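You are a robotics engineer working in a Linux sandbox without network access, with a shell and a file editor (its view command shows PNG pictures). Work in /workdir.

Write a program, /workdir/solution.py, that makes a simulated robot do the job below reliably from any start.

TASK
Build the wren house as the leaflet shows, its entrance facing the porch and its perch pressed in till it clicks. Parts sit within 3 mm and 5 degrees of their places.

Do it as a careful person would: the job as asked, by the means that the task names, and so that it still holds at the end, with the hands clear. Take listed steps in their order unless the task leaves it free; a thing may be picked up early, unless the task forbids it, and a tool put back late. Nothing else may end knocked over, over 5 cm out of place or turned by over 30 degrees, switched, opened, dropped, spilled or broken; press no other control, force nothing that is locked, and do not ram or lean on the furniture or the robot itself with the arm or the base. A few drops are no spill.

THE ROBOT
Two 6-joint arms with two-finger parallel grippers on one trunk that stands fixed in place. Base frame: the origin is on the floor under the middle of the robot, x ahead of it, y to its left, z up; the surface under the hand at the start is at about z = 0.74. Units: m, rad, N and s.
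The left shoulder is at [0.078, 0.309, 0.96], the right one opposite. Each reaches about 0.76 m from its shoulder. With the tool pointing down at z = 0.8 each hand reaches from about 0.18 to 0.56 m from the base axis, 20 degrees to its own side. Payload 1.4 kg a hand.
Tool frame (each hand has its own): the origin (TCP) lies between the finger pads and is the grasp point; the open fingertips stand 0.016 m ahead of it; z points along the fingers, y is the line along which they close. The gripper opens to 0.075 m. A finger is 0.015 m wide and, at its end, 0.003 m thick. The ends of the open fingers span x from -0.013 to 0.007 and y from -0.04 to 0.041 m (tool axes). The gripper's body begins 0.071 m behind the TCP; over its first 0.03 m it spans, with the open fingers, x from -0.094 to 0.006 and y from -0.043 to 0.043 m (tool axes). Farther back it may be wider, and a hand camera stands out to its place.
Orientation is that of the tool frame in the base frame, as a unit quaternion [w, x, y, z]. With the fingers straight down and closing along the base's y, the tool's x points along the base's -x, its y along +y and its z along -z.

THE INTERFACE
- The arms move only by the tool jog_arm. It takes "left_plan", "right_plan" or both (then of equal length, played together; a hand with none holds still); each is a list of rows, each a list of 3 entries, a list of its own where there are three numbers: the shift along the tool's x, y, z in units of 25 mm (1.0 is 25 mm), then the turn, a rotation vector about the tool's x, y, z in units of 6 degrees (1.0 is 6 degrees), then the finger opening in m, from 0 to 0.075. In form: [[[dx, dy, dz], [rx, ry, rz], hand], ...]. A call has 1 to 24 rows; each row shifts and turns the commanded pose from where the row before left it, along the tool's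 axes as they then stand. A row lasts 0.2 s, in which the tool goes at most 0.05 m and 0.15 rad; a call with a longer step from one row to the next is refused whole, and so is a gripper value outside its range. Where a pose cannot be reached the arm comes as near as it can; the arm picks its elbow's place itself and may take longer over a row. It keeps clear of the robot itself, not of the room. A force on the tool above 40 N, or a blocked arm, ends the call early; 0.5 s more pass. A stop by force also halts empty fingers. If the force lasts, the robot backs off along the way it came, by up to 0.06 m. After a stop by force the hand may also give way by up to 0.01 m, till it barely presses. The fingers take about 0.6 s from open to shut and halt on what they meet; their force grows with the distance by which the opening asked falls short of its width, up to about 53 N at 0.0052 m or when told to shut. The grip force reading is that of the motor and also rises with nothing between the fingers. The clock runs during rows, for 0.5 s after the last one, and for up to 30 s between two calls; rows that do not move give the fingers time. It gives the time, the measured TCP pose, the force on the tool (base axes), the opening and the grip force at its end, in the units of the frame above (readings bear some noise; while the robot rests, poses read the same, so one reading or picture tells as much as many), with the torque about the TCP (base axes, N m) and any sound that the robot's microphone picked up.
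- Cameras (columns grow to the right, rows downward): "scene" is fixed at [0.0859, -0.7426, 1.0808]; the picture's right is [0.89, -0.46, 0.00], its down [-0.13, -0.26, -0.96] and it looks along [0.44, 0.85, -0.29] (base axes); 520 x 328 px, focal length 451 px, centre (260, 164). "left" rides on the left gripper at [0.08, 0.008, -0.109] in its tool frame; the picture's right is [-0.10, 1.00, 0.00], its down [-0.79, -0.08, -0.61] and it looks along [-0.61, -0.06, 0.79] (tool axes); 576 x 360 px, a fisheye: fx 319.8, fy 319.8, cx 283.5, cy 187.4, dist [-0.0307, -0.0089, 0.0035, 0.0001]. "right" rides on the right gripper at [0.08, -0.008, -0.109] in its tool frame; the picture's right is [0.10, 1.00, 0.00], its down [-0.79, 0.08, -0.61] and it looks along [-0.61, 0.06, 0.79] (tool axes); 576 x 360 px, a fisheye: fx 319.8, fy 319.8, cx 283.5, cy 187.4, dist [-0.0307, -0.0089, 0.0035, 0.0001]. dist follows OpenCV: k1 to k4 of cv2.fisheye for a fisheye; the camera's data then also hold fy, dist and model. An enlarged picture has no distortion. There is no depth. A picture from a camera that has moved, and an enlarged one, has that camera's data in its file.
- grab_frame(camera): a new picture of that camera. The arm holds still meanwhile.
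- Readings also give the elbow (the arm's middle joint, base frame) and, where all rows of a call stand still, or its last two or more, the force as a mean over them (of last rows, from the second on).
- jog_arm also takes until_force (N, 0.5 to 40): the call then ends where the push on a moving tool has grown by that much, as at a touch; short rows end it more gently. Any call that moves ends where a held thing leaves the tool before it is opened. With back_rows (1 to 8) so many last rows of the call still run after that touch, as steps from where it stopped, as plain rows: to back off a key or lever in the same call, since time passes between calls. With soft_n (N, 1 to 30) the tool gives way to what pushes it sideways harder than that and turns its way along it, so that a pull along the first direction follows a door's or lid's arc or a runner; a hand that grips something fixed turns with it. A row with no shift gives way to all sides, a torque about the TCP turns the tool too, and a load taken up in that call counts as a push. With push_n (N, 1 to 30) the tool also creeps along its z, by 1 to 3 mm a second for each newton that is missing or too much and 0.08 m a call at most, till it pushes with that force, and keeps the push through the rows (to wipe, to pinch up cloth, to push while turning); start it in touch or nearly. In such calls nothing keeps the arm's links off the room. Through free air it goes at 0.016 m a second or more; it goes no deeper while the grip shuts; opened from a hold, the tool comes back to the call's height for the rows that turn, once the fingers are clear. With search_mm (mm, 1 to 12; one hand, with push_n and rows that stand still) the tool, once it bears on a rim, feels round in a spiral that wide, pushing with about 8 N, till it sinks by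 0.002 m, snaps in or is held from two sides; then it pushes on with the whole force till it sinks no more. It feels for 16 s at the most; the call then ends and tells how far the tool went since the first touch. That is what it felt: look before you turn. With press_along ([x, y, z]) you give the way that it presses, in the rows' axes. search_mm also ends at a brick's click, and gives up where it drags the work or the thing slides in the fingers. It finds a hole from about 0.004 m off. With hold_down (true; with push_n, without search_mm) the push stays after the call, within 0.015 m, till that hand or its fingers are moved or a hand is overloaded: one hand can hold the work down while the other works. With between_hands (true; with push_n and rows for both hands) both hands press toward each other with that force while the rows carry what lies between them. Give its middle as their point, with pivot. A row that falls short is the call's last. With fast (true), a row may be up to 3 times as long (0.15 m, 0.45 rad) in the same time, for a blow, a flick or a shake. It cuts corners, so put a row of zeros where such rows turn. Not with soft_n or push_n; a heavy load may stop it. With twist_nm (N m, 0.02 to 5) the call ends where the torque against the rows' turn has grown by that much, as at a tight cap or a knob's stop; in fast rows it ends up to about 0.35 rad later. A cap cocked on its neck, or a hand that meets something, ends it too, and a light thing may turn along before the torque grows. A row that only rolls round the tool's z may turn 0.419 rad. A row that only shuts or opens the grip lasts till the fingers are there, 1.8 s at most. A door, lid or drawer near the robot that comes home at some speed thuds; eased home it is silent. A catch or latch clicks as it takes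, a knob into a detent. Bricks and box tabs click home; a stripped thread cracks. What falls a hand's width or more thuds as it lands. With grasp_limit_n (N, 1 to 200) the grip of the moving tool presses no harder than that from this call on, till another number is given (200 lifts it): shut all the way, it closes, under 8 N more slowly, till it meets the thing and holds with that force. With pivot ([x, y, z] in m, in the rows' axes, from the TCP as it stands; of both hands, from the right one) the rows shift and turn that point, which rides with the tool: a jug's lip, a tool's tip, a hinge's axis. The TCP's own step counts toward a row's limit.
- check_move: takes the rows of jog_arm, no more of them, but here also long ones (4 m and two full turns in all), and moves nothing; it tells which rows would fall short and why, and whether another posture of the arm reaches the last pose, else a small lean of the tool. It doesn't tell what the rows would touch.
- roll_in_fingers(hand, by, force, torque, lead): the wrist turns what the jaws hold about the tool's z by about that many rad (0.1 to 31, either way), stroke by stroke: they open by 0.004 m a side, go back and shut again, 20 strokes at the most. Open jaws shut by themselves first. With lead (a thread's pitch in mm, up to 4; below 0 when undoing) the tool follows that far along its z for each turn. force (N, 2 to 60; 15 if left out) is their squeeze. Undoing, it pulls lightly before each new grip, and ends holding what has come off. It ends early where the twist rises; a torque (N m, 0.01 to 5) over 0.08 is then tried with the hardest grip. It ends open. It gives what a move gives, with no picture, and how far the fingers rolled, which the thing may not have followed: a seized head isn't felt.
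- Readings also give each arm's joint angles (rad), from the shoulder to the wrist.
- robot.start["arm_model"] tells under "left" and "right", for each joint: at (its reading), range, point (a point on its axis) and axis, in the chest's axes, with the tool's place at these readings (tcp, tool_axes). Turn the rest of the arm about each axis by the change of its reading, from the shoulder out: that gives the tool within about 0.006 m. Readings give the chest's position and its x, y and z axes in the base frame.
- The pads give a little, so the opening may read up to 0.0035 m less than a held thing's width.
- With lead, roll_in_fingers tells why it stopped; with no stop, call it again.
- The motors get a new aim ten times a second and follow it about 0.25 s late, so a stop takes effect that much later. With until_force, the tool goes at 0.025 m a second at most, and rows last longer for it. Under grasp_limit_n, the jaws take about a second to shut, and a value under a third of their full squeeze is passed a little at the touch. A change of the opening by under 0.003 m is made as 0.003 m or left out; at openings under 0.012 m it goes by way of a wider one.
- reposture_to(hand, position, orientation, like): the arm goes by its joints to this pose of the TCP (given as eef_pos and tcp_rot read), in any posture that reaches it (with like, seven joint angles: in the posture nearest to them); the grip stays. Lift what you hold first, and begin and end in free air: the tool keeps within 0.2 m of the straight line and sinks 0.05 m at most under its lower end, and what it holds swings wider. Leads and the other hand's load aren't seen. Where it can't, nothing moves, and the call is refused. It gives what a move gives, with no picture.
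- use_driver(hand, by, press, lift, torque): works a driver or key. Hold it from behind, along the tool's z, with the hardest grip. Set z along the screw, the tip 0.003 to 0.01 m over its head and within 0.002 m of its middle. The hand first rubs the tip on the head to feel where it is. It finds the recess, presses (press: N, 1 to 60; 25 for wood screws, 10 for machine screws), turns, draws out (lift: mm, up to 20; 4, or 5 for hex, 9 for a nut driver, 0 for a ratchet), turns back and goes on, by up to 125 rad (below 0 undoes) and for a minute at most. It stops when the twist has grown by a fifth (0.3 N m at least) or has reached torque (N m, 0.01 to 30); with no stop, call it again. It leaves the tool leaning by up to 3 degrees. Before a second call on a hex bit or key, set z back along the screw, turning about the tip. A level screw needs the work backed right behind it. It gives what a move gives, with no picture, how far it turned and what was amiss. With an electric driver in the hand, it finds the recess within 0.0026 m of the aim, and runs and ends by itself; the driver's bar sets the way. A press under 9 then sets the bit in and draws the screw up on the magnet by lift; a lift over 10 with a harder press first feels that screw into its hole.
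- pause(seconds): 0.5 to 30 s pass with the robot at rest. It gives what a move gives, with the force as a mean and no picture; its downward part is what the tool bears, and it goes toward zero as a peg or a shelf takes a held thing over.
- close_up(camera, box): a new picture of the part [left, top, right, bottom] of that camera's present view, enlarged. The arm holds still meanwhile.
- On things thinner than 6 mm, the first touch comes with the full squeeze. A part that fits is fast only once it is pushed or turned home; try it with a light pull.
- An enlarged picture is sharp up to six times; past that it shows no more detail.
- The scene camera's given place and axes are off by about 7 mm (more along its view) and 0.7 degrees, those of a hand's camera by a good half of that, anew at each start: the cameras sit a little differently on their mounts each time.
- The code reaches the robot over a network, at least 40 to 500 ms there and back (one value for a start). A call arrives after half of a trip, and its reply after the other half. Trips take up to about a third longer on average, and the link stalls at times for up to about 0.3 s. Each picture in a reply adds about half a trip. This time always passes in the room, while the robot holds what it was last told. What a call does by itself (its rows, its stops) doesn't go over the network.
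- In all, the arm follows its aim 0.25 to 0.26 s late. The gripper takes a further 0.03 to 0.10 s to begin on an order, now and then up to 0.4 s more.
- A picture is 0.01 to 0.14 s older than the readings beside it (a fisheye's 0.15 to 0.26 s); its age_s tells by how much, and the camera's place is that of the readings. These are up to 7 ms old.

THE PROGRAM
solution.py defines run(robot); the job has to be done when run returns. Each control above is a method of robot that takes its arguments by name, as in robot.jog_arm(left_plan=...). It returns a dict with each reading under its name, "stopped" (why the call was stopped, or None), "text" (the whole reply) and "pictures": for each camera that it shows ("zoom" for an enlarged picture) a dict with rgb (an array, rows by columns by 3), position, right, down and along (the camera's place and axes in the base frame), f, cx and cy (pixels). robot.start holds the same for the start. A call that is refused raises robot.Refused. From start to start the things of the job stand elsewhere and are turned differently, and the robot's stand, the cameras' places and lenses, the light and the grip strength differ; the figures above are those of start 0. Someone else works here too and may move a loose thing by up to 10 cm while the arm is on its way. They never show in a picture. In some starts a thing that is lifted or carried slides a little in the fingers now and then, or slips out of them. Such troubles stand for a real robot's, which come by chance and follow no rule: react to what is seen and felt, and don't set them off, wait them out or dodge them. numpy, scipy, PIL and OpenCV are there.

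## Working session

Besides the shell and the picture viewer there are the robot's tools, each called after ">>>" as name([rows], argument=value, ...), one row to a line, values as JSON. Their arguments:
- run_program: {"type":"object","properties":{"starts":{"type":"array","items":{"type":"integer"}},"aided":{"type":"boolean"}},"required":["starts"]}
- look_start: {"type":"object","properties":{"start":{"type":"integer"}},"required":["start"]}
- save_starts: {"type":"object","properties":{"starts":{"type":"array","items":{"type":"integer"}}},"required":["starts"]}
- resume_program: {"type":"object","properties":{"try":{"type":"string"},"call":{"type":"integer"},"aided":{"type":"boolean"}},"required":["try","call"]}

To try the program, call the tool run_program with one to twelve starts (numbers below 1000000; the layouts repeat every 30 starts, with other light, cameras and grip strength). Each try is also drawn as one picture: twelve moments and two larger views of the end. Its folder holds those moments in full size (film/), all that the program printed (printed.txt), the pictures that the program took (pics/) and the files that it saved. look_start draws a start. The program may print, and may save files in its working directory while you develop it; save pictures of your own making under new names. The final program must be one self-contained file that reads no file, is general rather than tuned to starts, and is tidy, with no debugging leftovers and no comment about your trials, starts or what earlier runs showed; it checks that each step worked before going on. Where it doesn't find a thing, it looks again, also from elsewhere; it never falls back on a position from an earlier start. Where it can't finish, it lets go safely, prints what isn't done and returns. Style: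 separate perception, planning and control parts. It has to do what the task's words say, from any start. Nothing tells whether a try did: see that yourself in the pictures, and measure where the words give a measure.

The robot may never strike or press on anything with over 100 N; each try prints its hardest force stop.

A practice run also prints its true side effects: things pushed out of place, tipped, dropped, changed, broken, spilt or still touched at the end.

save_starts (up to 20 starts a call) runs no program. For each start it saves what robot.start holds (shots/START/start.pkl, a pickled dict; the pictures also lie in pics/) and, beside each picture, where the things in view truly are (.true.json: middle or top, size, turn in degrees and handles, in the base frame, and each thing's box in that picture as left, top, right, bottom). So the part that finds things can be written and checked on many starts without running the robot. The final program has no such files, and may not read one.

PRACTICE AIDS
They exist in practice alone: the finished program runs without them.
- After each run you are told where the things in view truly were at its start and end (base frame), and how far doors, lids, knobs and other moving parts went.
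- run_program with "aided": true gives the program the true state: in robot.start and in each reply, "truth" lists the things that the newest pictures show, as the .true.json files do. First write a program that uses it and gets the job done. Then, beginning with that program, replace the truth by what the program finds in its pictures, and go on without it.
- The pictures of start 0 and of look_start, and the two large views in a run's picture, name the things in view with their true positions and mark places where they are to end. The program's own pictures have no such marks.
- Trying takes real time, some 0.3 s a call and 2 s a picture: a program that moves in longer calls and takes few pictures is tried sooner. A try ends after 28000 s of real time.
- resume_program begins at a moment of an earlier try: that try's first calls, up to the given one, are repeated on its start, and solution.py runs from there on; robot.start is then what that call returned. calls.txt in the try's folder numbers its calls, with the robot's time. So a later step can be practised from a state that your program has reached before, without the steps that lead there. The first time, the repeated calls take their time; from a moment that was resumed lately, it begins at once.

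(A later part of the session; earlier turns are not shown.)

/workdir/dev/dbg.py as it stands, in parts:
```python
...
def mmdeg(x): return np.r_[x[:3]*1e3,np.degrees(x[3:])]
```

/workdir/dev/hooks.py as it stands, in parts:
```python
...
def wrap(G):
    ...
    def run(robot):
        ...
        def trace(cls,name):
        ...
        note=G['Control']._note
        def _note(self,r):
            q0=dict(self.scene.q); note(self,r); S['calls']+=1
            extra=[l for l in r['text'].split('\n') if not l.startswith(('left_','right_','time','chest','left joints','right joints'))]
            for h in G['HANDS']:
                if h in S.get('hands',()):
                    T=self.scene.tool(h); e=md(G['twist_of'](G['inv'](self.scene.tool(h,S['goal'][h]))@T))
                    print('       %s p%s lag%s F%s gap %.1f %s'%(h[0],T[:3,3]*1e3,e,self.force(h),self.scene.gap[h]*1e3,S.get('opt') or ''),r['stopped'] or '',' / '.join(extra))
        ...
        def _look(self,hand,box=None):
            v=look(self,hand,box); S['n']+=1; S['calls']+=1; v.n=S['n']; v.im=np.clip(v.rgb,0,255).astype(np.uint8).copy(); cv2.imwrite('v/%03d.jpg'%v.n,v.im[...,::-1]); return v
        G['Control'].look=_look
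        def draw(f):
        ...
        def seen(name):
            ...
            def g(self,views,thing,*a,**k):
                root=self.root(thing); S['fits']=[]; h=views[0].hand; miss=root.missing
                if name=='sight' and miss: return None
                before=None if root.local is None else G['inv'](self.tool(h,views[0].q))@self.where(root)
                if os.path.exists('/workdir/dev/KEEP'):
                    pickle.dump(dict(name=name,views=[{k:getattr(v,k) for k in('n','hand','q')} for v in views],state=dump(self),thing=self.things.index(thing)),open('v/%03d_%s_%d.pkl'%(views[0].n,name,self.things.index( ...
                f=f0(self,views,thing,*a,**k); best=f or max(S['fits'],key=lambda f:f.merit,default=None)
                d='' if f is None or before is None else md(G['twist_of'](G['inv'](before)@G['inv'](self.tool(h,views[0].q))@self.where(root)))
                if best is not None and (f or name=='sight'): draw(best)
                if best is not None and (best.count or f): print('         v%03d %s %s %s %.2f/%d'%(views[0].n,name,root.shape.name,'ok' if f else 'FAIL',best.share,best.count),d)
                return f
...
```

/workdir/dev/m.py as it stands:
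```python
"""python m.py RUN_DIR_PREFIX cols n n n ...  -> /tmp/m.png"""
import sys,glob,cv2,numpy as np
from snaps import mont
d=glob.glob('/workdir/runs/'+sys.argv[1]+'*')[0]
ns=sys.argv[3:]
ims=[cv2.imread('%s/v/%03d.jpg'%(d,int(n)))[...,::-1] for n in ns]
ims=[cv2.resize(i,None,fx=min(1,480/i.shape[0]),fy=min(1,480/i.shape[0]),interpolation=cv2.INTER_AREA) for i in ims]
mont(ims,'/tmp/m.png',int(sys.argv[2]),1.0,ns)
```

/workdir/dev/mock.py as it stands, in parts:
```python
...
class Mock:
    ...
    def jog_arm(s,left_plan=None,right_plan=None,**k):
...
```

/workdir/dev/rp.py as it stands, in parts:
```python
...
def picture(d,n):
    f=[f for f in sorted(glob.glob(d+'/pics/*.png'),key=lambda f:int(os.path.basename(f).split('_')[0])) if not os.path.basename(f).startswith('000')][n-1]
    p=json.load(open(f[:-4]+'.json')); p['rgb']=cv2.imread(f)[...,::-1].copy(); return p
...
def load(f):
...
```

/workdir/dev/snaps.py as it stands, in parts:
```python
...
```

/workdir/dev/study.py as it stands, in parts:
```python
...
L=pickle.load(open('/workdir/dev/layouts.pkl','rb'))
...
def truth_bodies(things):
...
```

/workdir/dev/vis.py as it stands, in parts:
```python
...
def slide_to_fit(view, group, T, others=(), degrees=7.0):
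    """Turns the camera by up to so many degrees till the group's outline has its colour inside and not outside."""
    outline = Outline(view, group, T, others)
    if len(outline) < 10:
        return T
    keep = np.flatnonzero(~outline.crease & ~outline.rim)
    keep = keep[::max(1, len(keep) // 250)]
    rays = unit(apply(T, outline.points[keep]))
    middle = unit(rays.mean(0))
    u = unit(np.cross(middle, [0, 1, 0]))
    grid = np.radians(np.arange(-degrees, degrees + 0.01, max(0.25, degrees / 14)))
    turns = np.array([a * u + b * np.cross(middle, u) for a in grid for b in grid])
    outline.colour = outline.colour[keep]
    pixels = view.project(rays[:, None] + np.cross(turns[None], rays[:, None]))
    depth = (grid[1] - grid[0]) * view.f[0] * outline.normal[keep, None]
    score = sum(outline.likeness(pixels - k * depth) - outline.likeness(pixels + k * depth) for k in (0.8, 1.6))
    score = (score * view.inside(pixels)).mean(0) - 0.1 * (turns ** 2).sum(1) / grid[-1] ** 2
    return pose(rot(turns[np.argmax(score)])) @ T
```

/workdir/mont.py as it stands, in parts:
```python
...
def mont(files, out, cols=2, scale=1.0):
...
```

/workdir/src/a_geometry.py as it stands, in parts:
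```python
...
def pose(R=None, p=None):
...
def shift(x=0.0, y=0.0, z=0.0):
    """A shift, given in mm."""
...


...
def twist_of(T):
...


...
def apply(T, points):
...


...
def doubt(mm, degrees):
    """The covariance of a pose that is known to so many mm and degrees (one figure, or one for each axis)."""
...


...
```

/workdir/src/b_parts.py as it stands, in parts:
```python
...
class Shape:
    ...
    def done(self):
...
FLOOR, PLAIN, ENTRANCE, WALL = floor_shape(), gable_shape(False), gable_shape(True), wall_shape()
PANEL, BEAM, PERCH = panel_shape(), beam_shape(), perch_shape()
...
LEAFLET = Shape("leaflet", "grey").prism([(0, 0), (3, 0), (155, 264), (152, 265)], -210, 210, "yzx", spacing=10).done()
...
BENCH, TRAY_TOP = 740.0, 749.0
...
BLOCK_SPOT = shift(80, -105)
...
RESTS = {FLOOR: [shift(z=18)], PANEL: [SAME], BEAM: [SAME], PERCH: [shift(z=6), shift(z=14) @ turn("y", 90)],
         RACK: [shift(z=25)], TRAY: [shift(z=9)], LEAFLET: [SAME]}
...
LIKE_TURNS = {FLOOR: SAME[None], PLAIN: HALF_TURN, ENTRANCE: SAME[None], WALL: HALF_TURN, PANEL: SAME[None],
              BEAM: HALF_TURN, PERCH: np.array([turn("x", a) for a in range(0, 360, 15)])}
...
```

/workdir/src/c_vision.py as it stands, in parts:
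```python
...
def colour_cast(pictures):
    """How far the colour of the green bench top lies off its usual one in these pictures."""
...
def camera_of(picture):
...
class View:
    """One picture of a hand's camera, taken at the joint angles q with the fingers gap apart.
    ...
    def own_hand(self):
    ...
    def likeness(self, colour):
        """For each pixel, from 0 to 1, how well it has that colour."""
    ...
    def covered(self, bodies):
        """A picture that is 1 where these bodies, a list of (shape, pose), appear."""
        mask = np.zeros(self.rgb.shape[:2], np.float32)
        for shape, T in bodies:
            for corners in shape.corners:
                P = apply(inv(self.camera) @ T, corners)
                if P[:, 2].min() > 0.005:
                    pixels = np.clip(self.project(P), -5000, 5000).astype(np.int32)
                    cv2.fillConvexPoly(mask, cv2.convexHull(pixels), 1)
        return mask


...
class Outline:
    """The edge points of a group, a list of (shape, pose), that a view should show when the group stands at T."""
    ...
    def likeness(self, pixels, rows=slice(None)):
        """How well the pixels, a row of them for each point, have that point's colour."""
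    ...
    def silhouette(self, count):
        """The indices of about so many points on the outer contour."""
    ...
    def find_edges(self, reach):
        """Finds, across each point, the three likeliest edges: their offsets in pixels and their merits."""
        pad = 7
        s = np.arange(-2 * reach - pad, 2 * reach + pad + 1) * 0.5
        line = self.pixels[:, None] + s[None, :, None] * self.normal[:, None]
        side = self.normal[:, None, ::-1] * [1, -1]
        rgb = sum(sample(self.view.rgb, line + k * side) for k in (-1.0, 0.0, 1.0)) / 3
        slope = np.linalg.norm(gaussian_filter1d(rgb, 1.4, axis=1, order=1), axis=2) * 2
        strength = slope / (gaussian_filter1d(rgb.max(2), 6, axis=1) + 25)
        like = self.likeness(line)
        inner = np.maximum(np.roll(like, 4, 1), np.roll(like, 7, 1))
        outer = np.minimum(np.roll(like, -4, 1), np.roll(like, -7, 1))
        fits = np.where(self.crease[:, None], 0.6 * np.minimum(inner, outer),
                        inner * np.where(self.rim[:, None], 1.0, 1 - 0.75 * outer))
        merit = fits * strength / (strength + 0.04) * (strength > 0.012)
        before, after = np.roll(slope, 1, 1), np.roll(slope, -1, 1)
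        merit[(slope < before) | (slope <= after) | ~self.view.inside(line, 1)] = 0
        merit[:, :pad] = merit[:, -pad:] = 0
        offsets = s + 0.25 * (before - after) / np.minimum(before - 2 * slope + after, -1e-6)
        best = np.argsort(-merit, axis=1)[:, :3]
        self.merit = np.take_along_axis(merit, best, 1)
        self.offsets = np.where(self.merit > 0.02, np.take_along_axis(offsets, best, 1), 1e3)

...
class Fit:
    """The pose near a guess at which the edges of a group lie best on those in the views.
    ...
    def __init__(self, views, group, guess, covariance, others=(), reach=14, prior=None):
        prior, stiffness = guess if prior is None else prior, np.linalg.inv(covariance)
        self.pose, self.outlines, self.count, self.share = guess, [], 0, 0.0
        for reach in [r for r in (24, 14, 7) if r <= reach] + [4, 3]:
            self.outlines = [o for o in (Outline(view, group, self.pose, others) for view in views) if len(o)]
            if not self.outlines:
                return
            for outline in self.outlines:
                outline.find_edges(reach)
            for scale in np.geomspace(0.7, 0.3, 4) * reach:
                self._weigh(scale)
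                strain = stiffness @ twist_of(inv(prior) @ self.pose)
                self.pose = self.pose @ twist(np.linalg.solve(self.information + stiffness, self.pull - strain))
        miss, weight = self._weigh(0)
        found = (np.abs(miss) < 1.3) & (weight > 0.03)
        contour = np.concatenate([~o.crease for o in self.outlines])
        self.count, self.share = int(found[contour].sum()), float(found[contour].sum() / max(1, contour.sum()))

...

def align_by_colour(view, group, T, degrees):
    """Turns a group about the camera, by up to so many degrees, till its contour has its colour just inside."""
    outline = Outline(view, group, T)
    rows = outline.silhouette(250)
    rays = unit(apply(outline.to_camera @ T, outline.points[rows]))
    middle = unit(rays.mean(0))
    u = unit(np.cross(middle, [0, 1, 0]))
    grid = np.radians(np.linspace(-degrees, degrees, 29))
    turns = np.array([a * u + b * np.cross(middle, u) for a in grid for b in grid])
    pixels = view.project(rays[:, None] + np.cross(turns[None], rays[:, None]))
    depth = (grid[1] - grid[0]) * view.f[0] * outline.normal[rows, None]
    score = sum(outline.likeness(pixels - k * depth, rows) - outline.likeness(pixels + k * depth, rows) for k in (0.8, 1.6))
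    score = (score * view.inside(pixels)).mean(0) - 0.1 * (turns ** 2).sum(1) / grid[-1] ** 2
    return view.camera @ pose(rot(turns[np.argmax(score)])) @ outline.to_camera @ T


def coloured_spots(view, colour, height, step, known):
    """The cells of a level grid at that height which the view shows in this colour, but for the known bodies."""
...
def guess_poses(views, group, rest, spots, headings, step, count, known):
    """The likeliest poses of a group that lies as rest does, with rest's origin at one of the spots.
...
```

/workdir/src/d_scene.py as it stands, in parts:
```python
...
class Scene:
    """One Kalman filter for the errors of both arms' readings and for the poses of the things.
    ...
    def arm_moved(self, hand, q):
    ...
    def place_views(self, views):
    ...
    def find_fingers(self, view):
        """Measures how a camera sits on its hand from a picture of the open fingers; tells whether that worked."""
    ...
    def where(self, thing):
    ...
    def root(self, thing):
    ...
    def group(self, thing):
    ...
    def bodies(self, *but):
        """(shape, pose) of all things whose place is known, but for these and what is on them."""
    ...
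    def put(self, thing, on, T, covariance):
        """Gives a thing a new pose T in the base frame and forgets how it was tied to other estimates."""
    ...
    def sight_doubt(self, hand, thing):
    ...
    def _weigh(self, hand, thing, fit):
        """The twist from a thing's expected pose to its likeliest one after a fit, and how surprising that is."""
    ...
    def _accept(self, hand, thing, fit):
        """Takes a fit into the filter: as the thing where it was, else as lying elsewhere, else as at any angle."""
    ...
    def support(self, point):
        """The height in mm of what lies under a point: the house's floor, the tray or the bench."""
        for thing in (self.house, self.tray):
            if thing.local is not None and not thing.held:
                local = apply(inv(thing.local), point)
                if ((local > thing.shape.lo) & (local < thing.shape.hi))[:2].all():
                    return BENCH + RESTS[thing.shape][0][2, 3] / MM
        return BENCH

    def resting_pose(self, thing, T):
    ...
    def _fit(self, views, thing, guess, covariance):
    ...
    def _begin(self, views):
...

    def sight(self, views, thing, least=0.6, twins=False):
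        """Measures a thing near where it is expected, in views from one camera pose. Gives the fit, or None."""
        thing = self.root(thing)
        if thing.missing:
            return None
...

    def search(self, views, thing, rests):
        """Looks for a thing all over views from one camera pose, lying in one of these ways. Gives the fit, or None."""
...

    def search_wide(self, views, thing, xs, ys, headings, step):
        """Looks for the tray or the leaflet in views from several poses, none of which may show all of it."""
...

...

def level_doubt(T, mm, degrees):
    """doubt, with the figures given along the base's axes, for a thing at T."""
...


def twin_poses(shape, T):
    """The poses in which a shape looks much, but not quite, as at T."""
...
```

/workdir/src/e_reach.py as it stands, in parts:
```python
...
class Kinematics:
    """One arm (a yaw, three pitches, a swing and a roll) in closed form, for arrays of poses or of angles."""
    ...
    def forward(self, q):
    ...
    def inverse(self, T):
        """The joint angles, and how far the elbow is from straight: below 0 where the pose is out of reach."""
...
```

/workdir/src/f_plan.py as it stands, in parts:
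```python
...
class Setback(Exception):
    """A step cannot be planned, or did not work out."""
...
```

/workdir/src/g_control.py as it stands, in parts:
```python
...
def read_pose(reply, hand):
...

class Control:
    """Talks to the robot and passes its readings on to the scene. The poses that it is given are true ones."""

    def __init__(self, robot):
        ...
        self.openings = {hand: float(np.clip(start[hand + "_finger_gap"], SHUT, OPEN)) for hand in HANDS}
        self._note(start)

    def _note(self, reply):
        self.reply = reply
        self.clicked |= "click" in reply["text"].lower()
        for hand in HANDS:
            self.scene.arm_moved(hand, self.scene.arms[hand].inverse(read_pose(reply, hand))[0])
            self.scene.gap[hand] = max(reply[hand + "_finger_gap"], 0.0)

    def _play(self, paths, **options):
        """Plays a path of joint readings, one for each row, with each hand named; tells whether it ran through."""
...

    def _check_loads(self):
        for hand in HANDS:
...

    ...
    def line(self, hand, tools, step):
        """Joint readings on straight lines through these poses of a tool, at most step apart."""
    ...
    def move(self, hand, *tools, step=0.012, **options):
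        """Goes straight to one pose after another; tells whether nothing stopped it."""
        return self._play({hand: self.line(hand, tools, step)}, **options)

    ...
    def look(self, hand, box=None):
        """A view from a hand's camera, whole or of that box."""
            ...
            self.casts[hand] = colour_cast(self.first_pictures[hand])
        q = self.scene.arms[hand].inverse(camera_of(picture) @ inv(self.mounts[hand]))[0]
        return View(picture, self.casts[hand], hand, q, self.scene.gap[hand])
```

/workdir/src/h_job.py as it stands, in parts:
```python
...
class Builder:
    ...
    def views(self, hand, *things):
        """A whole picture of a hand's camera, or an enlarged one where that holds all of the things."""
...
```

View /tmp/m.png

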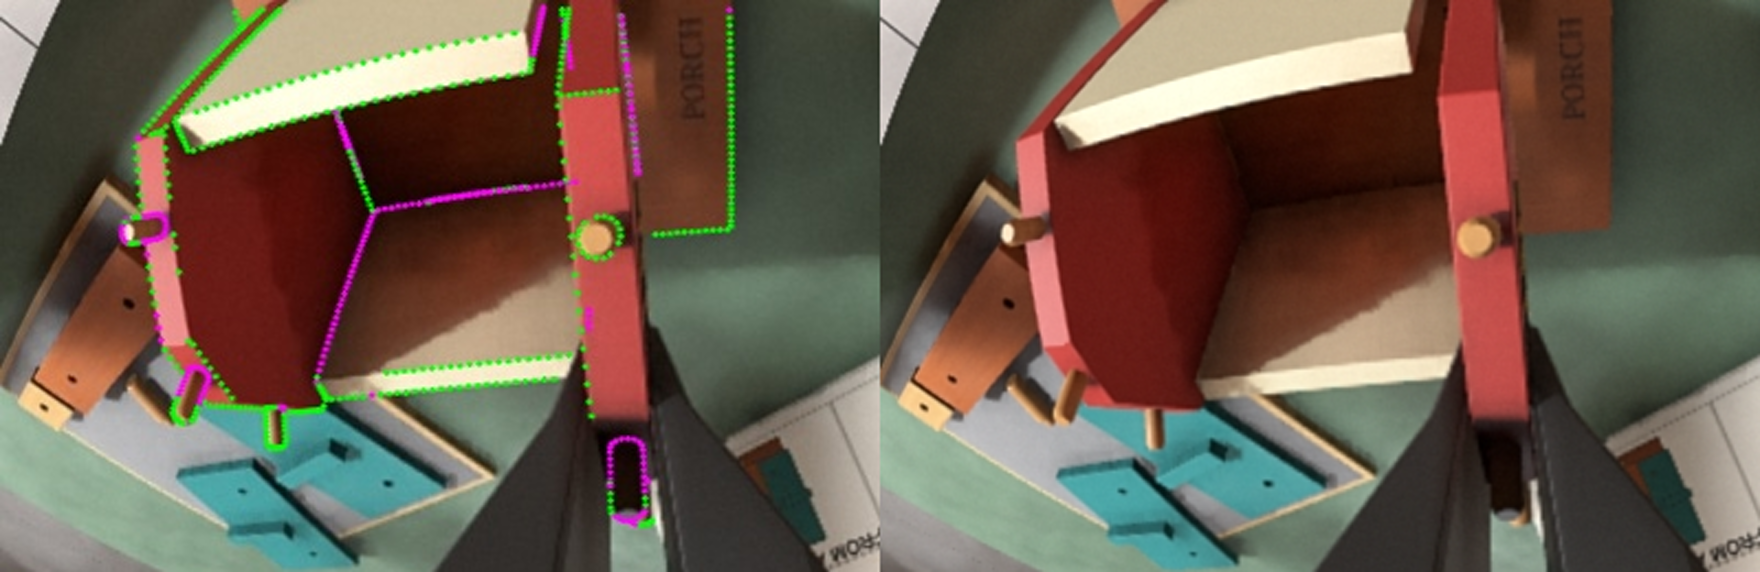

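```bash
cd /workdir/dev; rm -f /tmp/m.png; python m.py 015_start73 3 1 3 4 5 7 8
```

```text
(no output)
```

View /tmp/m.png

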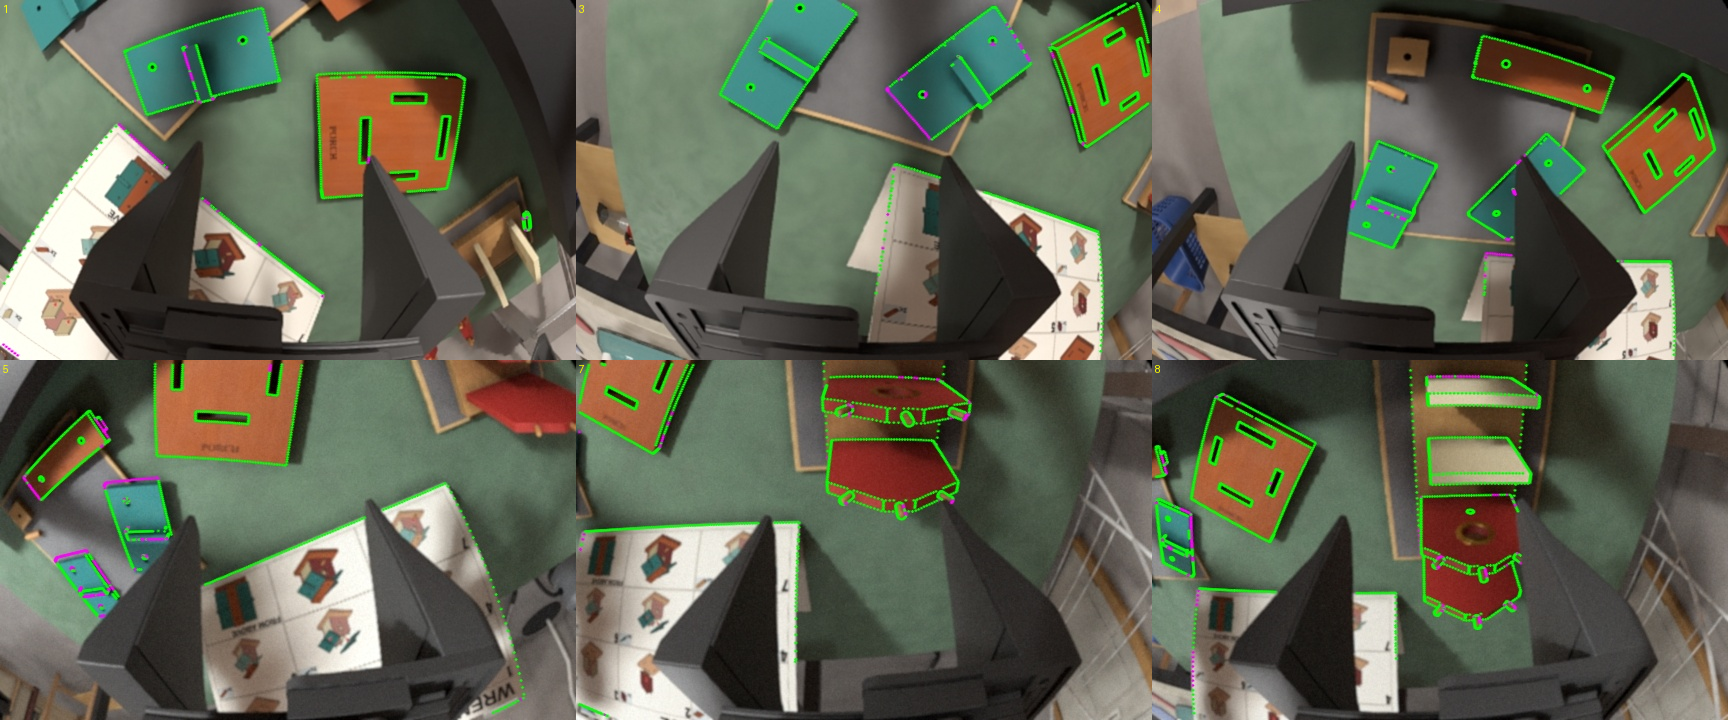

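```bash
cd /workdir/src; python - <<'E'
s=open('g_control.py').read()
s=s.replace('''class Control:
''','''class Drive:
    """The lost motion in an arm's joints: friction holds a motor back from its command, and play a link from its
    motor, whose angle is read."""

    FRICTION = np.radians([0.05, 0.17, 0.08, 0.23, 0.3, 0.22])
    PLAY = np.radians([0.15, 0.04, 0.01, 0.01, 0.04, 0.03])

    def __init__(self, reading):
        self.reading, self.drag, self.slack = reading, np.zeros(6), np.zeros(6)

    @property
    def angles(self):
        return self.reading - self.slack

    def steps(self, path):
        """The steps of the command that take the links along a path of angles."""
        steps, lost = np.diff(np.vstack([self.angles, path]), axis=0), self.drag + self.slack
        for step in steps:
            more = (np.sign(step) * (self.FRICTION + self.PLAY) - lost) * np.minimum(np.abs(step) / np.radians(0.04), 1)
            lost += more
            step += more
        return steps

    def note(self, reading, steps=()):
        """Takes in a reading and the steps that the command has made since the last one."""
        motions = np.zeros((len(steps) + 1, 6))
        for motion, step in zip(motions, steps):
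            drag = np.clip(self.drag + step, -self.FRICTION, self.FRICTION)
            motion[:], self.drag = step - (drag - self.drag), drag
        surplus, shares = reading - self.reading - motions.sum(0), np.abs(motions) + 1e-9
        for motion in motions + surplus * shares / shares.sum(0):
            self.slack = np.clip(self.slack + motion, -self.PLAY, self.PLAY)
        self.reading, self.drag = reading, np.clip(self.drag - surplus / 2, -self.FRICTION, self.FRICTION)


class Control:
''')
s=s.replace('''        self._note(start)

    def _note(self, reply):
        self.reply = reply
        self.clicked |= "click" in reply["text"].lower()
        for hand in HANDS:
            self.scene.arm_moved(hand, self.scene.arms[hand].inverse(read_pose(reply, hand))[0])
            self.scene.gap[hand] = max(reply[hand + "_finger_gap"], 0.0)
''','''        self.drives = {hand: Drive(self.scene.arms[hand].inverse(read_pose(start, hand))[0]) for hand in HANDS}
        self._note(start, {})

    def _note(self, reply, steps):
        self.reply = reply
        self.clicked |= "click" in reply["text"].lower()
        for hand, drive in self.drives.items():
            drive.note(self.scene.arms[hand].inverse(read_pose(reply, hand))[0], steps.get(hand, ()))
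            if reply.get("stopped"):
                drive.drag[:] = 0
            self.scene.arm_moved(hand, drive.angles)
            self.scene.gap[hand] = max(reply[hand + "_finger_gap"], 0.0)
''')
a=s.index('    def _play(self'); b=s.index('    def _check_loads')
s=s[:a]+'''    def _rows(self, hand, steps):
        tools = self.scene.arms[hand].forward(np.cumsum(np.vstack([self.drives[hand].reading, steps]), axis=0))
        twists = np.array([twist_of(step) for step in inv(tools[:-1]) @ tools[1:]]).round(7)
        return [[(x[:3] / 0.025).tolist(), (x[3:] / np.radians(6)).tolist(), self.openings[hand]] for x in twists]

    def _play(self, paths, **options):
        """Plays a path of joint angles, one set for each row, with each hand named; tells whether it ran through."""
        steps = {hand: self.drives[hand].steps(path) for hand, path in paths.items()}
        for first in range(0, max(map(len, paths.values())), 24):
            batch = {hand: steps[hand][first:first + 24] for hand in paths}
            try:
                reply = self.robot.jog_arm(**{hand + "_plan": self._rows(hand, batch[hand]) for hand in paths}, **options)
            except self.robot.Refused as refusal:
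                raise Setback(f"a move was refused: {refusal}")
            self._note(reply, {} if reply["stopped"] else batch)
            self._check_loads()
            if reply["stopped"]:
                return False
        return True

'''+s[b:]
s=s.replace('''        return self._play({hand: self.line(hand, tools, step)}, **options)''','''        path = list(self.line(hand, tools, step))
        return self._play({hand: path + path[-1:]}, **options)''')
s=s.replace('''        q = self.scene.arms[hand].inverse(camera_of(picture) @ inv(self.mounts[hand]))[0]
        return View(picture, self.casts[hand], hand, q, self.scene.gap[hand])''','''        self.drives[hand].note(self.scene.arms[hand].inverse(camera_of(picture) @ inv(self.mounts[hand]))[0])
        self.scene.arm_moved(hand, self.drives[hand].angles)
        return View(picture, self.casts[hand], hand, self.scene.q[hand], self.scene.gap[hand])''')
open('g_control.py','w').write(s)

s=open('../dev/hooks.py').read()
s=s.replace("def _note(self,r):","def _note(self,r,steps):").replace("note(self,r);","note(self,r,steps);")
s=s.replace("v=look(self,hand,box); S['n']+=1;","v=look(self,hand,box); v.cast=self.casts[hand]; v.gap=self.scene.gap[hand]; S['n']+=1;").replace("for k in('n','hand','q')}","for k in('n','hand','q','cast','gap')}")
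open('../dev/hooks.py','w').write(s)
E
cd ../dev; cat t_survey3.py | head -50; cat study.py | head -40; cat ../runs/012_start30/calls.txt | cut -c1-100 | head -30; ls ../runs/012_start30
```

```text
from dbg import *
from d_scene import *; from e_reach import Kinematics
import study
def read_pose(r,h): q=r[h+'_tcp_rot']; return pose(Rotation.from_quat(q[1:]+q[:1]).as_matrix(),r[h+'_eef_pos'])
ims=[]
for s in [int(a) for a in sys.argv[1:]]:
    t0=time.time(); d=f'/workdir/runs/012_start{s}'; st=pickle.load(open(d+'/start.pkl','rb'))
    rs=[pickle.load(open(f,'rb')) for f in sorted(glob.glob(d+'/snap*.pkl'))]
    arms={h:Kinematics(st,h) for h in HANDS}; X0={h:inv(read_pose(st,h))@camera_of(st['pictures'][h]) for h in HANDS}
    sc=Scene(arms,X0); cast={h:colour_cast([r['pic'] for r in rs if r['cam']==h][:2]+[st['pictures'][h]]) for h in HANDS}
    V=[View(r['pic'],cast[r['cam']],r['cam'],arms[r['cam']].inverse(camera_of(r['pic'])@inv(X0[r['cam']]))[0],r['reading'][r['cam']+'_finger_gap']) for r in rs]
    for v in V: sc.arm_moved(v.hand,v.q)
    ff=[sc.find_fingers(v) for v,r in zip(V,rs) if r['tag']=='finger']
    V=[v for v,r in zip(V,rs) if r['tag']=='fish']; fits=[]; log=''
    for v in V:
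        log+=' |'
        for th in [sc.house,sc.rack]+sc.parts[4:7]:
            if th is sc.rack and v.hand=='right': continue
            if th in sc.parts and v.hand=='left' and th.local is None: continue
            f=sc.sight([v],th); c='s'
            if f is None and (th.local is None or th is sc.house): f=sc.search([v],th,RESTS[th.shape][:1]); c='S'
            fits.append(f)
            if f: log+=' %s%s%.2f'%(c,th.shape.name[:2].upper() if th.shape is not PANEL else 'P',f.share)
    t1=time.time()
    f=sc.search_wide(V[:3],sc.tray,np.arange(0.27,0.58,0.014),np.arange(-0.4,0.0,0.014),np.arange(0,180,6)); fits.append(f); log+=' T%s'%(f and (round(f.share,2),f.count),)
    t2=time.time()
    f=sc.search_wide(V,sc.leaflet,np.arange(0.48,0.85,0.02),np.arange(-0.3,0.4,0.02),np.arange(-120,-59,6)); fits.append(f); log+=' L%s'%(f and (round(f.share,2),f.count),)
    t3=time.time()
    for v in V[:3]:
        f=sc.search([v],sc.parts[7],RESTS[PERCH][:1]); fits.append(f); log+=' p%s'%(f and (round(f.share,2),f.count),)
        if f: break
    print(s,ff,log,'t %.1f %.1f %.1f %.1f'%(t1-t0,t2-t1,t3-t2,time.time()-t3))
    B=study.truth_bodies(study.L[s%30]); out=''
    for th in [sc.house,sc.rack,sc.tray]+sc.parts[4:]:
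        if th.local is None: out+=f' {th.shape.name}:NONE'; continue
        e=min((mmdeg(twist_of(T@S@inv(sc.where(th)))*[0,0,0,1,1,1]+np.r_[(T@S)[:3,3]-sc.where(th)[:3,3],0,0,0]) for sh,T in B if sh is th.shape for S in (HALF_TURN if sh is BEAM else [SAME])),key=np.linalg.norm)
        out+=' %s:%s'%(th.shape.name[:2],np.round(e[[0,1,2,5]]).astype(int).tolist())
    print('    ',out)
    if 1:
        tb=[T for sh,T in B if sh is BEAM][0]; corr=min((sc.where(sc.parts[6])@S@inv(tb) for S in HALF_TURN),key=lambda T:np.linalg.norm(rotvec(T)))
        tr=corr@[T for sh,T in B if sh is TRAY][0]; sc.place_views(V)
        G=[(TRAY,SAME)]
        for v in V[:3]:
            o=Outline(v,G,tr,whole=True); rows=o.silhouette(45)
            inner,outer=(v.project(apply(o.to_camera@tr,o.points[rows]+k*0.014*o.across[rows])[:,None]) for k in (-1.1,1.1))
            op=1-v.covered(v.own_hand()); seen=v.inside(inner)*v.inside(outer)*sample(op,inner)*sample(op,outer)
            print(seen.mean(),(seen*o.likeness(inner,rows)).mean(),(seen*o.likeness(outer,rows)).mean())
            print(np.c_[o.points[rows]*1e3,o.across[rows]][::6])
    sc.place_views(V); ims+=[draw(v,fits) for v in V]
snaps.mont(ims[:18],'/tmp/m.png',3,1)
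import sys; sys.path.insert(0,'/workdir/src')
import pickle,time
from e_reach import *
np.set_printoptions(precision=2,suppress=True,linewidth=200)
L=pickle.load(open('/workdir/dev/layouts.pkl','rb'))
st=pickle.load(open('/workdir/shots/0/start.pkl','rb')); K={h:Kinematics(st,h) for h in HANDS}
def truth_bodies(things):
    out=[]
    for t in things:
        c=np.array(t['centre'])*1e3; n=t['name']; W=lambda z,a=0: shift(c[0],c[1],z)@turn('z',t['yaw']+a)
        if n=='wren house floor': out.append((FLOOR,W(758)@shift(0,15,0)))
        if n=='plain gable': out.append((PLAIN,W(765)))
        if n=='entrance gable': out.append((ENTRANCE,W(765)))
        if n=='wren house wall': out.append((WALL,W(765)))
        if n=='roof panel': out.append((PANEL,W(749,180)))
        if n=='ridge beam': out.append((BEAM,W(749)))
        if n=='perch': out.append((PERCH,W(763)@turn('y',90) if c[2]>770 else W(755,90)@shift(13.5)))
        if n=='slotted wall board': out.append((RACK,W(765))); rack=c
        if n=='roof parts board': out+= [(TRAY,W(749)),(BLOCK,W(749)@shift(90,-100))]
    out.append((LEAFLET,shift(rack[0]+215,rack[1]-280,740)@turn('z',-90)))
    return out
def strain(h,T):
    q,b=K[h].inverse(T); m=np.degrees(np.minimum(K[h].margin(q),b))
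    return np.where(m>3,4/np.maximum(m,3),np.inf)
def up(mm): return shift(0,0,mm)
def built(n,skip=None):
    out=[(FLOOR,SAME)]
    for s in dict.fromkeys(LEAFLET_ORDER[:n]): out+=[(s,P) for P in PLACES[s]]
    return out
PT={}
for n,s in ((0,PLAIN),(1,WALL),(3,ENTRANCE),(4,PANEL),(6,BEAM),(7,PERCH)):
    g=GRIPS[s]
    for k,P in enumerate(PLACES[s]):
        T=(P@LIKE_TURNS[s][:,None]@g.tools[None]).reshape(-1,4,4); gi=np.tile(np.arange(len(g.tools)),len(LIKE_TURNS[s]))
        B=built(n)+[(s,Q) for j,Q in enumerate(PLACES[s]) if j!=k]
        C=hand_centres(T,np.minimum(0.075,g.widths[gi]+0.012)); ok=(clearance(C,HAND_RADII,B)>0)&((C[...,2]-HAND_RADII).min(1)>-0.018)
        back=pose(None,-P[:3,:3]@np.array(WAYS[s][0])*(WAYS[s][1]+22)*MM)
        PT[s,k]=(T[ok],back@T[ok],gi[ok])
        if __name__=='__main__': print(s.name,len(g.tools),ok.sum(),len(T))
def pick_costs(s,P,h,bodies):
1 1.8 s jog_arm
2 2.5 s jog_arm
3 2.6 s grab_frame
4 2.7 s close_up
5 4.5 s jog_arm
6 5.3 s jog_arm
7 5.3 s grab_frame
8 7.0 s jog_arm
9 7.7 s jog_arm
10 8.0 s grab_frame
11 10.4 s jog_arm
12 11.2 s jog_arm
13 11.3 s grab_frame
14 11.4 s close_up
15 13.2 s jog_arm
16 13.9 s jog_arm
17 14.0 s grab_frame
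18 15.4 s jog_arm
19 16.2 s jog_arm
20 16.2 s grab_frame
calls.txt
film
film.png
log.txt
pics
printed.txt
snap001.pkl
snap002.pkl
snap003.pkl
snap004.pkl
snap005.pkl
snap006.pkl
snap007.pkl
snap008.pkl
solution.py
start.pkl
```

```bash
cd /workdir/src; python - <<'E'
s=open('d_scene.py').read()
a=s.index('    def search_wide('); b=s.index('def level_doubt')
s=s[:a]+'''    def search_wide(self, views, thing, middle, spread, headings, step):
        """Looks for the tray or the leaflet round a spot, in views from several poses, none of which may show all of it."""
        self.place_views(views)
        spots = middle + np.mgrid[-spread:spread:step, -spread:spread:step].reshape(2, -1).T
        guesses = guess_poses(views, [(thing.shape, SAME)], shift(z=BENCH) @ RESTS[thing.shape][0], spots,
                              range(*headings, 6), step, 3, self.bodies(thing))
        fits = [Fit(views, self.group(thing), G, level_doubt(G, (15, 15, 1), (0.3, 0.3, 5)), self.bodies(thing), reach=24)
                for T in guesses for G in [T] + twin_poses(thing.shape, T)]
        fit = max(fits, key=lambda f: f.count, default=None)
        if fit is None or fit.share < 0.3 or fit.count < 30:
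            return None
        self.put(thing, None, fit.pose, level_doubt(fit.pose, (3, 3, 0.5), (0.2, 0.2, 1)))
        return fit

    def take_stock(self, views):
        """Finds all the things in views from several poses: first those that show how the arms err."""
        present, roof = dict(self.q), [part for part in self.parts if part.shape in (PANEL, BEAM)]

        def go_through(things):
            for view in views:
                for thing in things:
                    if not thing.missing:
                        self.sight([view], thing, least=0.7)
                    elif view.hand == ("left" if thing is self.rack else "right"):
                        self.search([view], thing, RESTS[thing.shape][:1])

        go_through([self.house, self.rack])
        go_through(roof)
        spots = [part.local[:2, 3] for part in roof if not part.missing]
        if spots and self.tray.missing:
            self.search_wide([view for view in views if view.hand == "right"], self.tray, np.mean(spots, axis=0), 0.12, (0, 180), 0.012)
        if self.leaflet.missing:
            self.search_wide(views, self.leaflet, np.array([0.66, 0.05]), 0.26, (-120, -59), 0.02)
        if not self.tray.missing:
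            go_through([self.tray, self.parts[-1]])
        for hand, q in present.items():
            self.arm_moved(hand, q)


'''+s[b:]
s=s.replace('''                    return BENCH + RESTS[thing.shape][0][2, 3] / MM
        return BENCH
''','''                    return BENCH + RESTS[thing.shape][0][2, 3] / MM
        return TRAY_TOP if self.tray.local is None else BENCH
''')
open('d_scene.py','w').write(s)
s=open('c_vision.py').read()
s=s.replace('''                    cv2.fillConvexPoly(mask, cv2.convexHull(pixels), 1)
        return mask''','''                    cv2.fillConvexPoly(mask, cv2.convexHull(pixels), 1)
        return cv2.dilate(mask, np.ones((5, 5)))''')
s=s.replace('''        like = self.likeness(line)
''','''        self.lit = rgb[:, len(s) // 2 - 4].max(1) > 32
        like = self.likeness(line)
''')
s=s.replace('''        contour = np.concatenate([~o.crease for o in self.outlines])
''','''        contour = np.concatenate([~o.crease for o in self.outlines]) & (found | np.concatenate([o.lit for o in self.outlines]))
''')
open('c_vision.py','w').write(s)
E
cd ../dev; cat > t_stock.py <<'E'
"""Offline survey test: python t_stock.py RUNPREFIX ..."""
from rp import *
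import study
def survey_views(d):
    st=pickle.load(open(d+'/start.pkl','rb'))
    arms={h:Kinematics(st,h) for h in HANDS}; X0={h:inv(read_pose(st,h))@camera_of(st['pictures'][h]) for h in HANDS}
    sc=Scene(arms,X0); files=[f for f in sorted(glob.glob(d+'/pics/*.png'),key=lambda f:int(os.path.basename(f).split('_')[0])) if not os.path.basename(f).startswith('000')]
    V=[];ff=[];hand=None;first={h:[st['pictures'][h]] for h in HANDS}; done=set()
    for n,f in enumerate(files,1):
        if len(V)==6 and 'zoom' not in f or len(V)==6 and hand in done: break
        p=picture(d,n)
        if 'zoom' not in f: hand='left' if 'left' in f else 'right'
        if len(first[hand])<4: first[hand].append(p)
        v=View(p,colour_cast(first[hand]),hand,arms[hand].inverse(camera_of(p)@inv(X0[hand]))[0],0.075); sc.arm_moved(hand,v.q)
        if 'zoom' in f:
            ff.append(sc.find_fingers(v))
            if ff[-1]: done.add(hand)
        else: V.append(v)
    return sc,V,ff
def report(sc,lay):
    B=study.truth_bodies(study.L[lay]); out=''; worst=0
    for th in [sc.house,sc.rack,sc.tray]+sc.parts[4:]:
        if th.local is None: out+=f' {th.shape.name[:2]}:NONE'; continue
        e=min((mmdeg(twist_of(T@S@inv(sc.where(th)))*[0,0,0,1,1,1]+np.r_[(T@S)[:3,3]-sc.where(th)[:3,3],0,0,0]) for sh,T in B if sh is th.shape for S in (LIKE_TURNS[sh] if sh in LIKE_TURNS else [SAME])),key=np.linalg.norm)
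        out+=' %s:%s'%(th.shape.name[:2],','.join('%d'%x for x in np.round(e[[0,1,2,5]])))+('!' if np.linalg.norm(e[:3])>22 or np.linalg.norm(e[3:])>9 else '')
    return out+('' if sc.leaflet.local is not None else ' le:NONE')
if __name__=='__main__':
    ds=[d for a in sys.argv[1:] for d in sorted(glob.glob('/workdir/runs/'+a+'*'))]
    for d in ds:
        t0=time.time(); sc,V,ff=survey_views(d); fits=[]
        for name in('sight','search','search_wide'):
            def wrap(f):
                def g(*a,**k): r=f(*a,**k); fits.append(r); return r
                return g
            setattr(sc,name,wrap(getattr(sc,name)))
        sc.take_stock(V)
        print(d[14:],''.join('FT'[f] for f in ff),report(sc,int(d.split('start')[1])%30),'%.0fs'%(time.time()-t0),flush=True)
    if len(ds)==1: snaps.mont([draw(v,fits) for v in V],'/tmp/m.png',3,1)
E
(python t_stock.py 012_start3 012_start4 > /tmp/a.txt 2>&1 &  python t_stock.py 012_start5 015 > /tmp/b.txt 2>&1; wait); cat /tmp/a.txt /tmp/b.txt
```

```text
012_start30 FT  fl:8,-6,0,-1 ra:12,-7,0,-1 tr:2,-5,1,-1 ro:3,-6,0,0 ro:0,-5,0,-1 ri:4,-3,0,-1 pe:-347,247,9,-65! 4s
012_start32 TT  fl:4,-4,0,-1 ra:8,-4,0,-1 tr:-1,-2,1,-1 ro:0,-4,0,-1 ro:-2,-4,0,-1 ri:0,-2,0,-1 pe:-1,-1,0,0 6s
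012_start33 TT  fl:-1,-12,0,-1 ra:8,-13,0,-2 tr:-9,-10,0,-2 ro:-7,-12,0,-1 ro:-14,-8,0,-1 ri:-8,-8,0,-2 pe:-6,-10,0,-1 4s
012_start35 TF  fl:-6,2,0,0 ra:-6,0,0,0 tr:-6,4,1,0 ro:-6,2,0,0 ro:-7,3,0,0 ri:-6,2,0,0 pe:-6,4,0,3 5s
012_start39 TT  fl:2,0,0,0 ra:0,-1,0,0 tr:2,2,1,0 ro:3,1,0,0 ro:2,0,0,0 ri:3,0,0,0 pe:NONE 4s
012_start40 TT  fl:-33,17,0,2! ra:12,3,0,1 tr:-23,20,0,2! ro:-29,22,0,2! ro:-21,24,0,2! ri:-24,17,0,2! pe:-378,280,9,81! 5s
012_start47 TT  fl:-9,4,0,1 ra:-11,2,0,0 tr:-7,5,0,0 ro:-9,3,0,1 ro:-9,5,0,0 ri:-9,2,0,1 pe:-8,30,0,-180! 5s
012_start49 TT  fl:3,-3,0,0 ra:4,-3,0,-1 tr:0,-2,1,0 ro:0,-2,0,-1 ro:-2,-2,0,0 ri:0,-1,0,0 pe:-430,252,17,0! 4s
012_start52 TT  fl:-6,1,0,0 ra:-5,1,0,0 tr:-8,2,1,0 ro:-8,2,0,0 ro:-8,3,0,0 ri:-7,2,0,-1 pe:-8,2,0,0 5s
012_start56 TT  fl:5,-6,0,-1 ra:10,-5,0,-1 tr:0,-4,1,-1 ro:2,-6,0,-1 ro:-1,-6,0,-1 ri:2,-3,0,-1 pe:21,-12,0,-109! 5s
012_start57 TT  fl:3,1,0,0 ra:4,1,0,0 tr:2,3,1,0 ro:3,3,0,0 ro:3,3,0,0 ri:2,4,0,0 pe:-350,250,9,-36! 4s
012_start58 TT  fl:-2,-4,0,-1 ra:1,-5,0,0 tr:-3,-4,1,0 ro:-4,-4,0,0 ro:-3,-4,0,-1 ri:-3,-3,0,0 pe:3,-20,0,-85! 4s
015_start61 TT  fl:1,-2,0,-1 ra:4,-3,0,0 tr:-4,0,1,-1 ro:-3,-1,0,-1 ro:-4,-2,0,-1 ri:-2,0,0,-1 pe:-22,-5,0,-100! 4s
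015_start73 TT  fl:6,6,0,3 ra:-5,8,0,3 tr:18,10,1,2 ro:15,12,0,3 ro:22,13,0,2! ri:15,4,0,2 pe:15,27,0,-98! 5s
```

```bash
cd /workdir/src; python - <<'E'
s=open('d_scene.py').read()
a=s.index('    def sight(self'); b=s.index('    def search_wide(')
s=s[:a]+'''    def sight(self, views, thing, twins=False):
        """Measures a thing near where it is expected, in views from one camera pose. Gives the fit, or None."""
        thing = self.root(thing)
        if thing.missing:
            return None
        self._begin(views)
        hand, expected = views[0].hand, self.where(thing)
        slack = doubt(1.5, 1) if thing.held else level_doubt(expected, (2, 2, 0.3), (0.2, 0.2, 1.5))
        covariance = self.sight_doubt(hand, thing) + slack
        guesses = [expected] + (twin_poses(thing.shape, expected) if twins else [])
        fit = best_fit(self._fit(views, thing, guess, covariance) for guess in guesses)
        if fit.share < 0.75 and len(Outline(views[0], self.group(thing), expected).silhouette(50)) > 40:
            guess = align_by_colour(views[0], self.group(thing), expected, 12, self.bodies(thing))
            fit = best_fit([fit, self._fit(views, thing, guess, covariance + doubt(3, 3))])
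        sure = np.trace(covariance[:3, :3]) < (6 * MM) ** 2 and self._weigh(hand, thing, fit)[1] < self.SURPRISE
        if fit.share < (0.5 if sure else 0.7) or fit.count < (25 if sure else 60):
            return None
        self._accept(hand, thing, fit)
        return fit

    def _candidate(self, views, thing, rests):
        """The best good fit of a thing anywhere in views from one camera pose, lying in one of these ways, or None."""
        self.place_views(views)
        group = self.group(thing)
        anchor, S = group[-1] if thing is self.rack else group[0]
        alike = (anchor.main_colour, "orange") if anchor is PERCH else (anchor.main_colour,)
        known = [(shape, T) for shape, T in self.bodies(thing) if shape.main_colour in alike or shape is LEAFLET]
        step, guesses = anchor.radius / 10, []
        for rest in rests:
            rest = shift(z=BENCH if thing in (self.house, self.rack) else TRAY_TOP - 3) @ rest
            middle = apply(rest @ S, anchor.middle)
            spots = coloured_spots(views[0], anchor.main_colour, middle[2], step, known)
            if len(spots) > 12:
                rest = pose(None, -middle * [1, 1, 0]) @ rest
                headings = np.arange(0, 180 if thing.shape in (FLOOR, PANEL, BEAM) else 360, 12)
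                guesses += guess_poses(views[:1], group, rest, spots, headings, step, 6 if anchor is PERCH else 3, known)
        fits = [self._fit(views, thing, T, level_doubt(T, (1.5 * step / MM, 1.5 * step / MM, 6), (2, 2, 8))) for T in guesses]
        fits = [fit for fit in fits if views[0].filling(anchor, fit.pose @ S, known) > 0.5]
        if thing.shape is PERCH and self.tray.local is not None:
            fits.append(self._fit(views, thing, self.tray.local @ BLOCK_SPOT @ RESTS[PERCH][1], doubt(3, 2)))
        fit = best_fit(fits)
        if fit is None or fit.share < 0.4:
            return None
        fit = best_fit([fit] + [self._fit(views, thing, T, level_doubt(T, 6, (2, 2, 4))) for T in twin_poses(thing.shape, fit.pose)])
        contour = sum((~Outline(view, group, fit.pose, whole=True).crease).sum() for view in views)
        return fit if fit.share > 0.65 and fit.count > 0.45 * contour else None

    def search(self, views, thing, rests):
        """Looks for a thing all over each of the views, lying in one of these ways. Gives the best fit, or None."""
        fit = best_fit(self._candidate([view], thing, rests) for view in views)
        if fit is not None:
            self._begin([fit.outlines[0].view])
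            self._accept(fit.outlines[0].view.hand, thing, fit)
        return fit

'''+s[b:]
a=s.index('    def take_stock('); b=s.index('def level_doubt')
s=s[:a]+'''    def take_stock(self, views):
        """Finds all the things in views from several poses: first those that show how the arms err."""
        present, roof = dict(self.q), [part for part in self.parts if part.shape in (PANEL, BEAM)]
        left, right = ([view for view in views if view.hand == hand] for hand in HANDS)

        def measure(thing, first):
            fit = self.search(first, thing, RESTS[thing.shape][:1]) if thing.missing else None
            for view in first + [view for view in views if view not in first]:
                if fit is None or view is not fit.outlines[0].view:
                    self.sight([view], thing)

        measure(self.house, right + left)
        measure(self.rack, left)
        for part in roof:
            measure(part, right)
        spots = [part.local[:2, 3] for part in roof if not part.missing]
        if spots and self.tray.missing:
            self.search_wide(right, self.tray, np.mean(spots, axis=0), 0.12, (0, 180), 0.012)
        if self.leaflet.missing:
            self.search_wide(views, self.leaflet, np.array([0.66, 0.05]), 0.26, (-120, -59), 0.02)
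        if not self.tray.missing:
            measure(self.tray, right)
            self.search(right, self.parts[-1], RESTS[PERCH][:1])
        for hand, q in present.items():
            self.arm_moved(hand, q)


def best_fit(fits):
    return max((fit for fit in fits if fit is not None), key=lambda fit: fit.merit, default=None)


'''+s[b:]
open('d_scene.py','w').write(s)
s=open('c_vision.py').read()
s=s.replace('''        return cv2.dilate(mask, np.ones((5, 5)))
''','''        return cv2.dilate(mask, np.ones((5, 5)))

    def filling(self, shape, T, known):
        """How much of where a shape at T would appear has its colour, without being one of the known bodies."""
        inside = cv2.erode(self.covered([(shape, T)]), np.ones((7, 7))) * (1 - self.covered(self.own_hand()))
        return (inside * (self.likeness(shape.main_colour) > 0.3) * (1 - self.covered(known))).sum() / (inside.sum() + 1)
''')
s=s.replace('''def align_by_colour(view, group, T, degrees):''','''def align_by_colour(view, group, T, degrees, others=()):''').replace('''    outline = Outline(view, group, T)
    rows = outline.silhouette(250)
''','''    outline = Outline(view, group, T, others)
    rows = outline.silhouette(250)
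    if len(rows) < 20:
        return T
''')
s=s.replace('''        self.pose, self.outlines, self.count, self.share = guess, [], 0, 0.0
''','''        self.pose, self.outlines, self.count, self.share = guess, [], 0, 0.0
        self.information, self.pull = np.zeros((6, 6)), np.zeros(6)
''')
open('c_vision.py','w').write(s)
s=open('d_scene.py').read()
s=s.replace("        if fit.share < 0.75 and len(Outline(views[0], self.group(thing), expected).silhouette(50)) > 40:\n","        if fit.share < 0.75:\n")
open('d_scene.py','w').write(s)
E
cd ../dev; (python t_stock.py 012_start3 012_start4 > /tmp/a.txt 2>&1 &  python t_stock.py 012_start5 015 > /tmp/b.txt 2>&1; wait); cat /tmp/a.txt /tmp/b.txt
```

```text
012_start30 FT  fl:10,-5,0,-1 ra:13,-6,0,-1 tr:5,-4,0,0 ro:4,-4,0,0 ro:6,-5,0,0 ri:7,-3,0,-1 pe:0,-25,0,-113! 8s
012_start32 TT  fl:4,-4,0,-1 ra:8,-5,0,-1 tr:-1,-2,1,-1 ro:-2,-4,0,-1 ro:0,-4,0,-1 ri:0,-2,0,-1 pe:-1,-1,0,0 8s
012_start33 TT  fl:2,-16,0,-1 ra:11,-16,0,-2 tr:-9,-14,1,-2 ro:-6,-16,0,-2 ro:-12,-15,0,-2 ri:-7,-10,0,-2 pe:-6,-13,0,0 7s
012_start35 TF  fl:-9,1,0,1 ra:-10,0,0,0 tr:-8,4,0,0 ro:-11,4,0,0 ro:-9,2,0,0 ri:-9,2,0,0 pe:-8,4,0,3 8s
012_start39 TT  fl:3,0,0,0 ra:1,-1,0,0 tr:3,2,1,0 ro:3,0,0,0 ro:4,2,0,0 ri:4,1,0,0 pe:NONE 7s
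012_start40 TT  fl:9,-15,0,-2 ra:19,-18,0,-2! tr:-7,-16,1,-2 ro:-9,-19,0,-3 ro:-3,-17,0,-2 ri:-4,-14,0,-3 pe:-197,390,9,-94! 8s
012_start47 TT  fl:-10,4,0,1 ra:-12,3,0,0 tr:-7,6,0,0 ro:-8,4,0,1 ro:-9,5,0,0 ri:-9,2,0,1 pe:-8,31,0,166! 7s
012_start49 TT  fl:4,-3,0,0 ra:5,-3,0,-1 tr:1,-1,1,0 ro:1,-1,0,0 ro:2,-2,0,-1 ri:2,-1,0,0 pe:-1,1,0,0 9s
012_start52 TT  fl:-6,0,0,0 ra:-5,0,0,0 tr:-8,0,1,0 ro:-7,1,0,0 ro:-9,1,0,0 ri:-7,1,0,-1 pe:-6,2,0,-1 8s
012_start56 TT  fl:5,-8,0,-1 ra:11,-7,0,-1 tr:-1,-6,1,-1 ro:2,-8,0,-1 ro:-4,-7,0,-1 ri:-1,-4,0,-2 pe:21,-13,0,-109! 8s
012_start57 TT  fl:3,0,0,0 ra:5,0,0,0 tr:1,3,0,0 ro:2,2,0,0 ro:1,2,0,0 ri:2,3,0,0 pe:4,-15,0,-91! 7s
012_start58 TT  fl:0,-7,0,-1 ra:4,-8,0,-1 tr:-3,-6,1,-1 ro:-2,-6,0,-1 ro:-3,-7,0,-1 ri:-2,-6,0,-1 pe:3,-22,0,-84! 7s
015_start61 TT  fl:1,-3,0,-1 ra:6,-4,0,-1 tr:-4,-1,1,-1 ro:-3,-2,0,-1 ro:-4,-3,0,-1 ri:-2,-1,0,-1 pe:-22,-6,0,-100! 8s
015_start73 TT  fl:6,7,0,2 ra:-4,8,0,2 tr:17,10,1,2 ro:13,11,0,2 ro:20,13,0,2! ri:15,4,0,2 pe:14,28,0,-101! 8s
```

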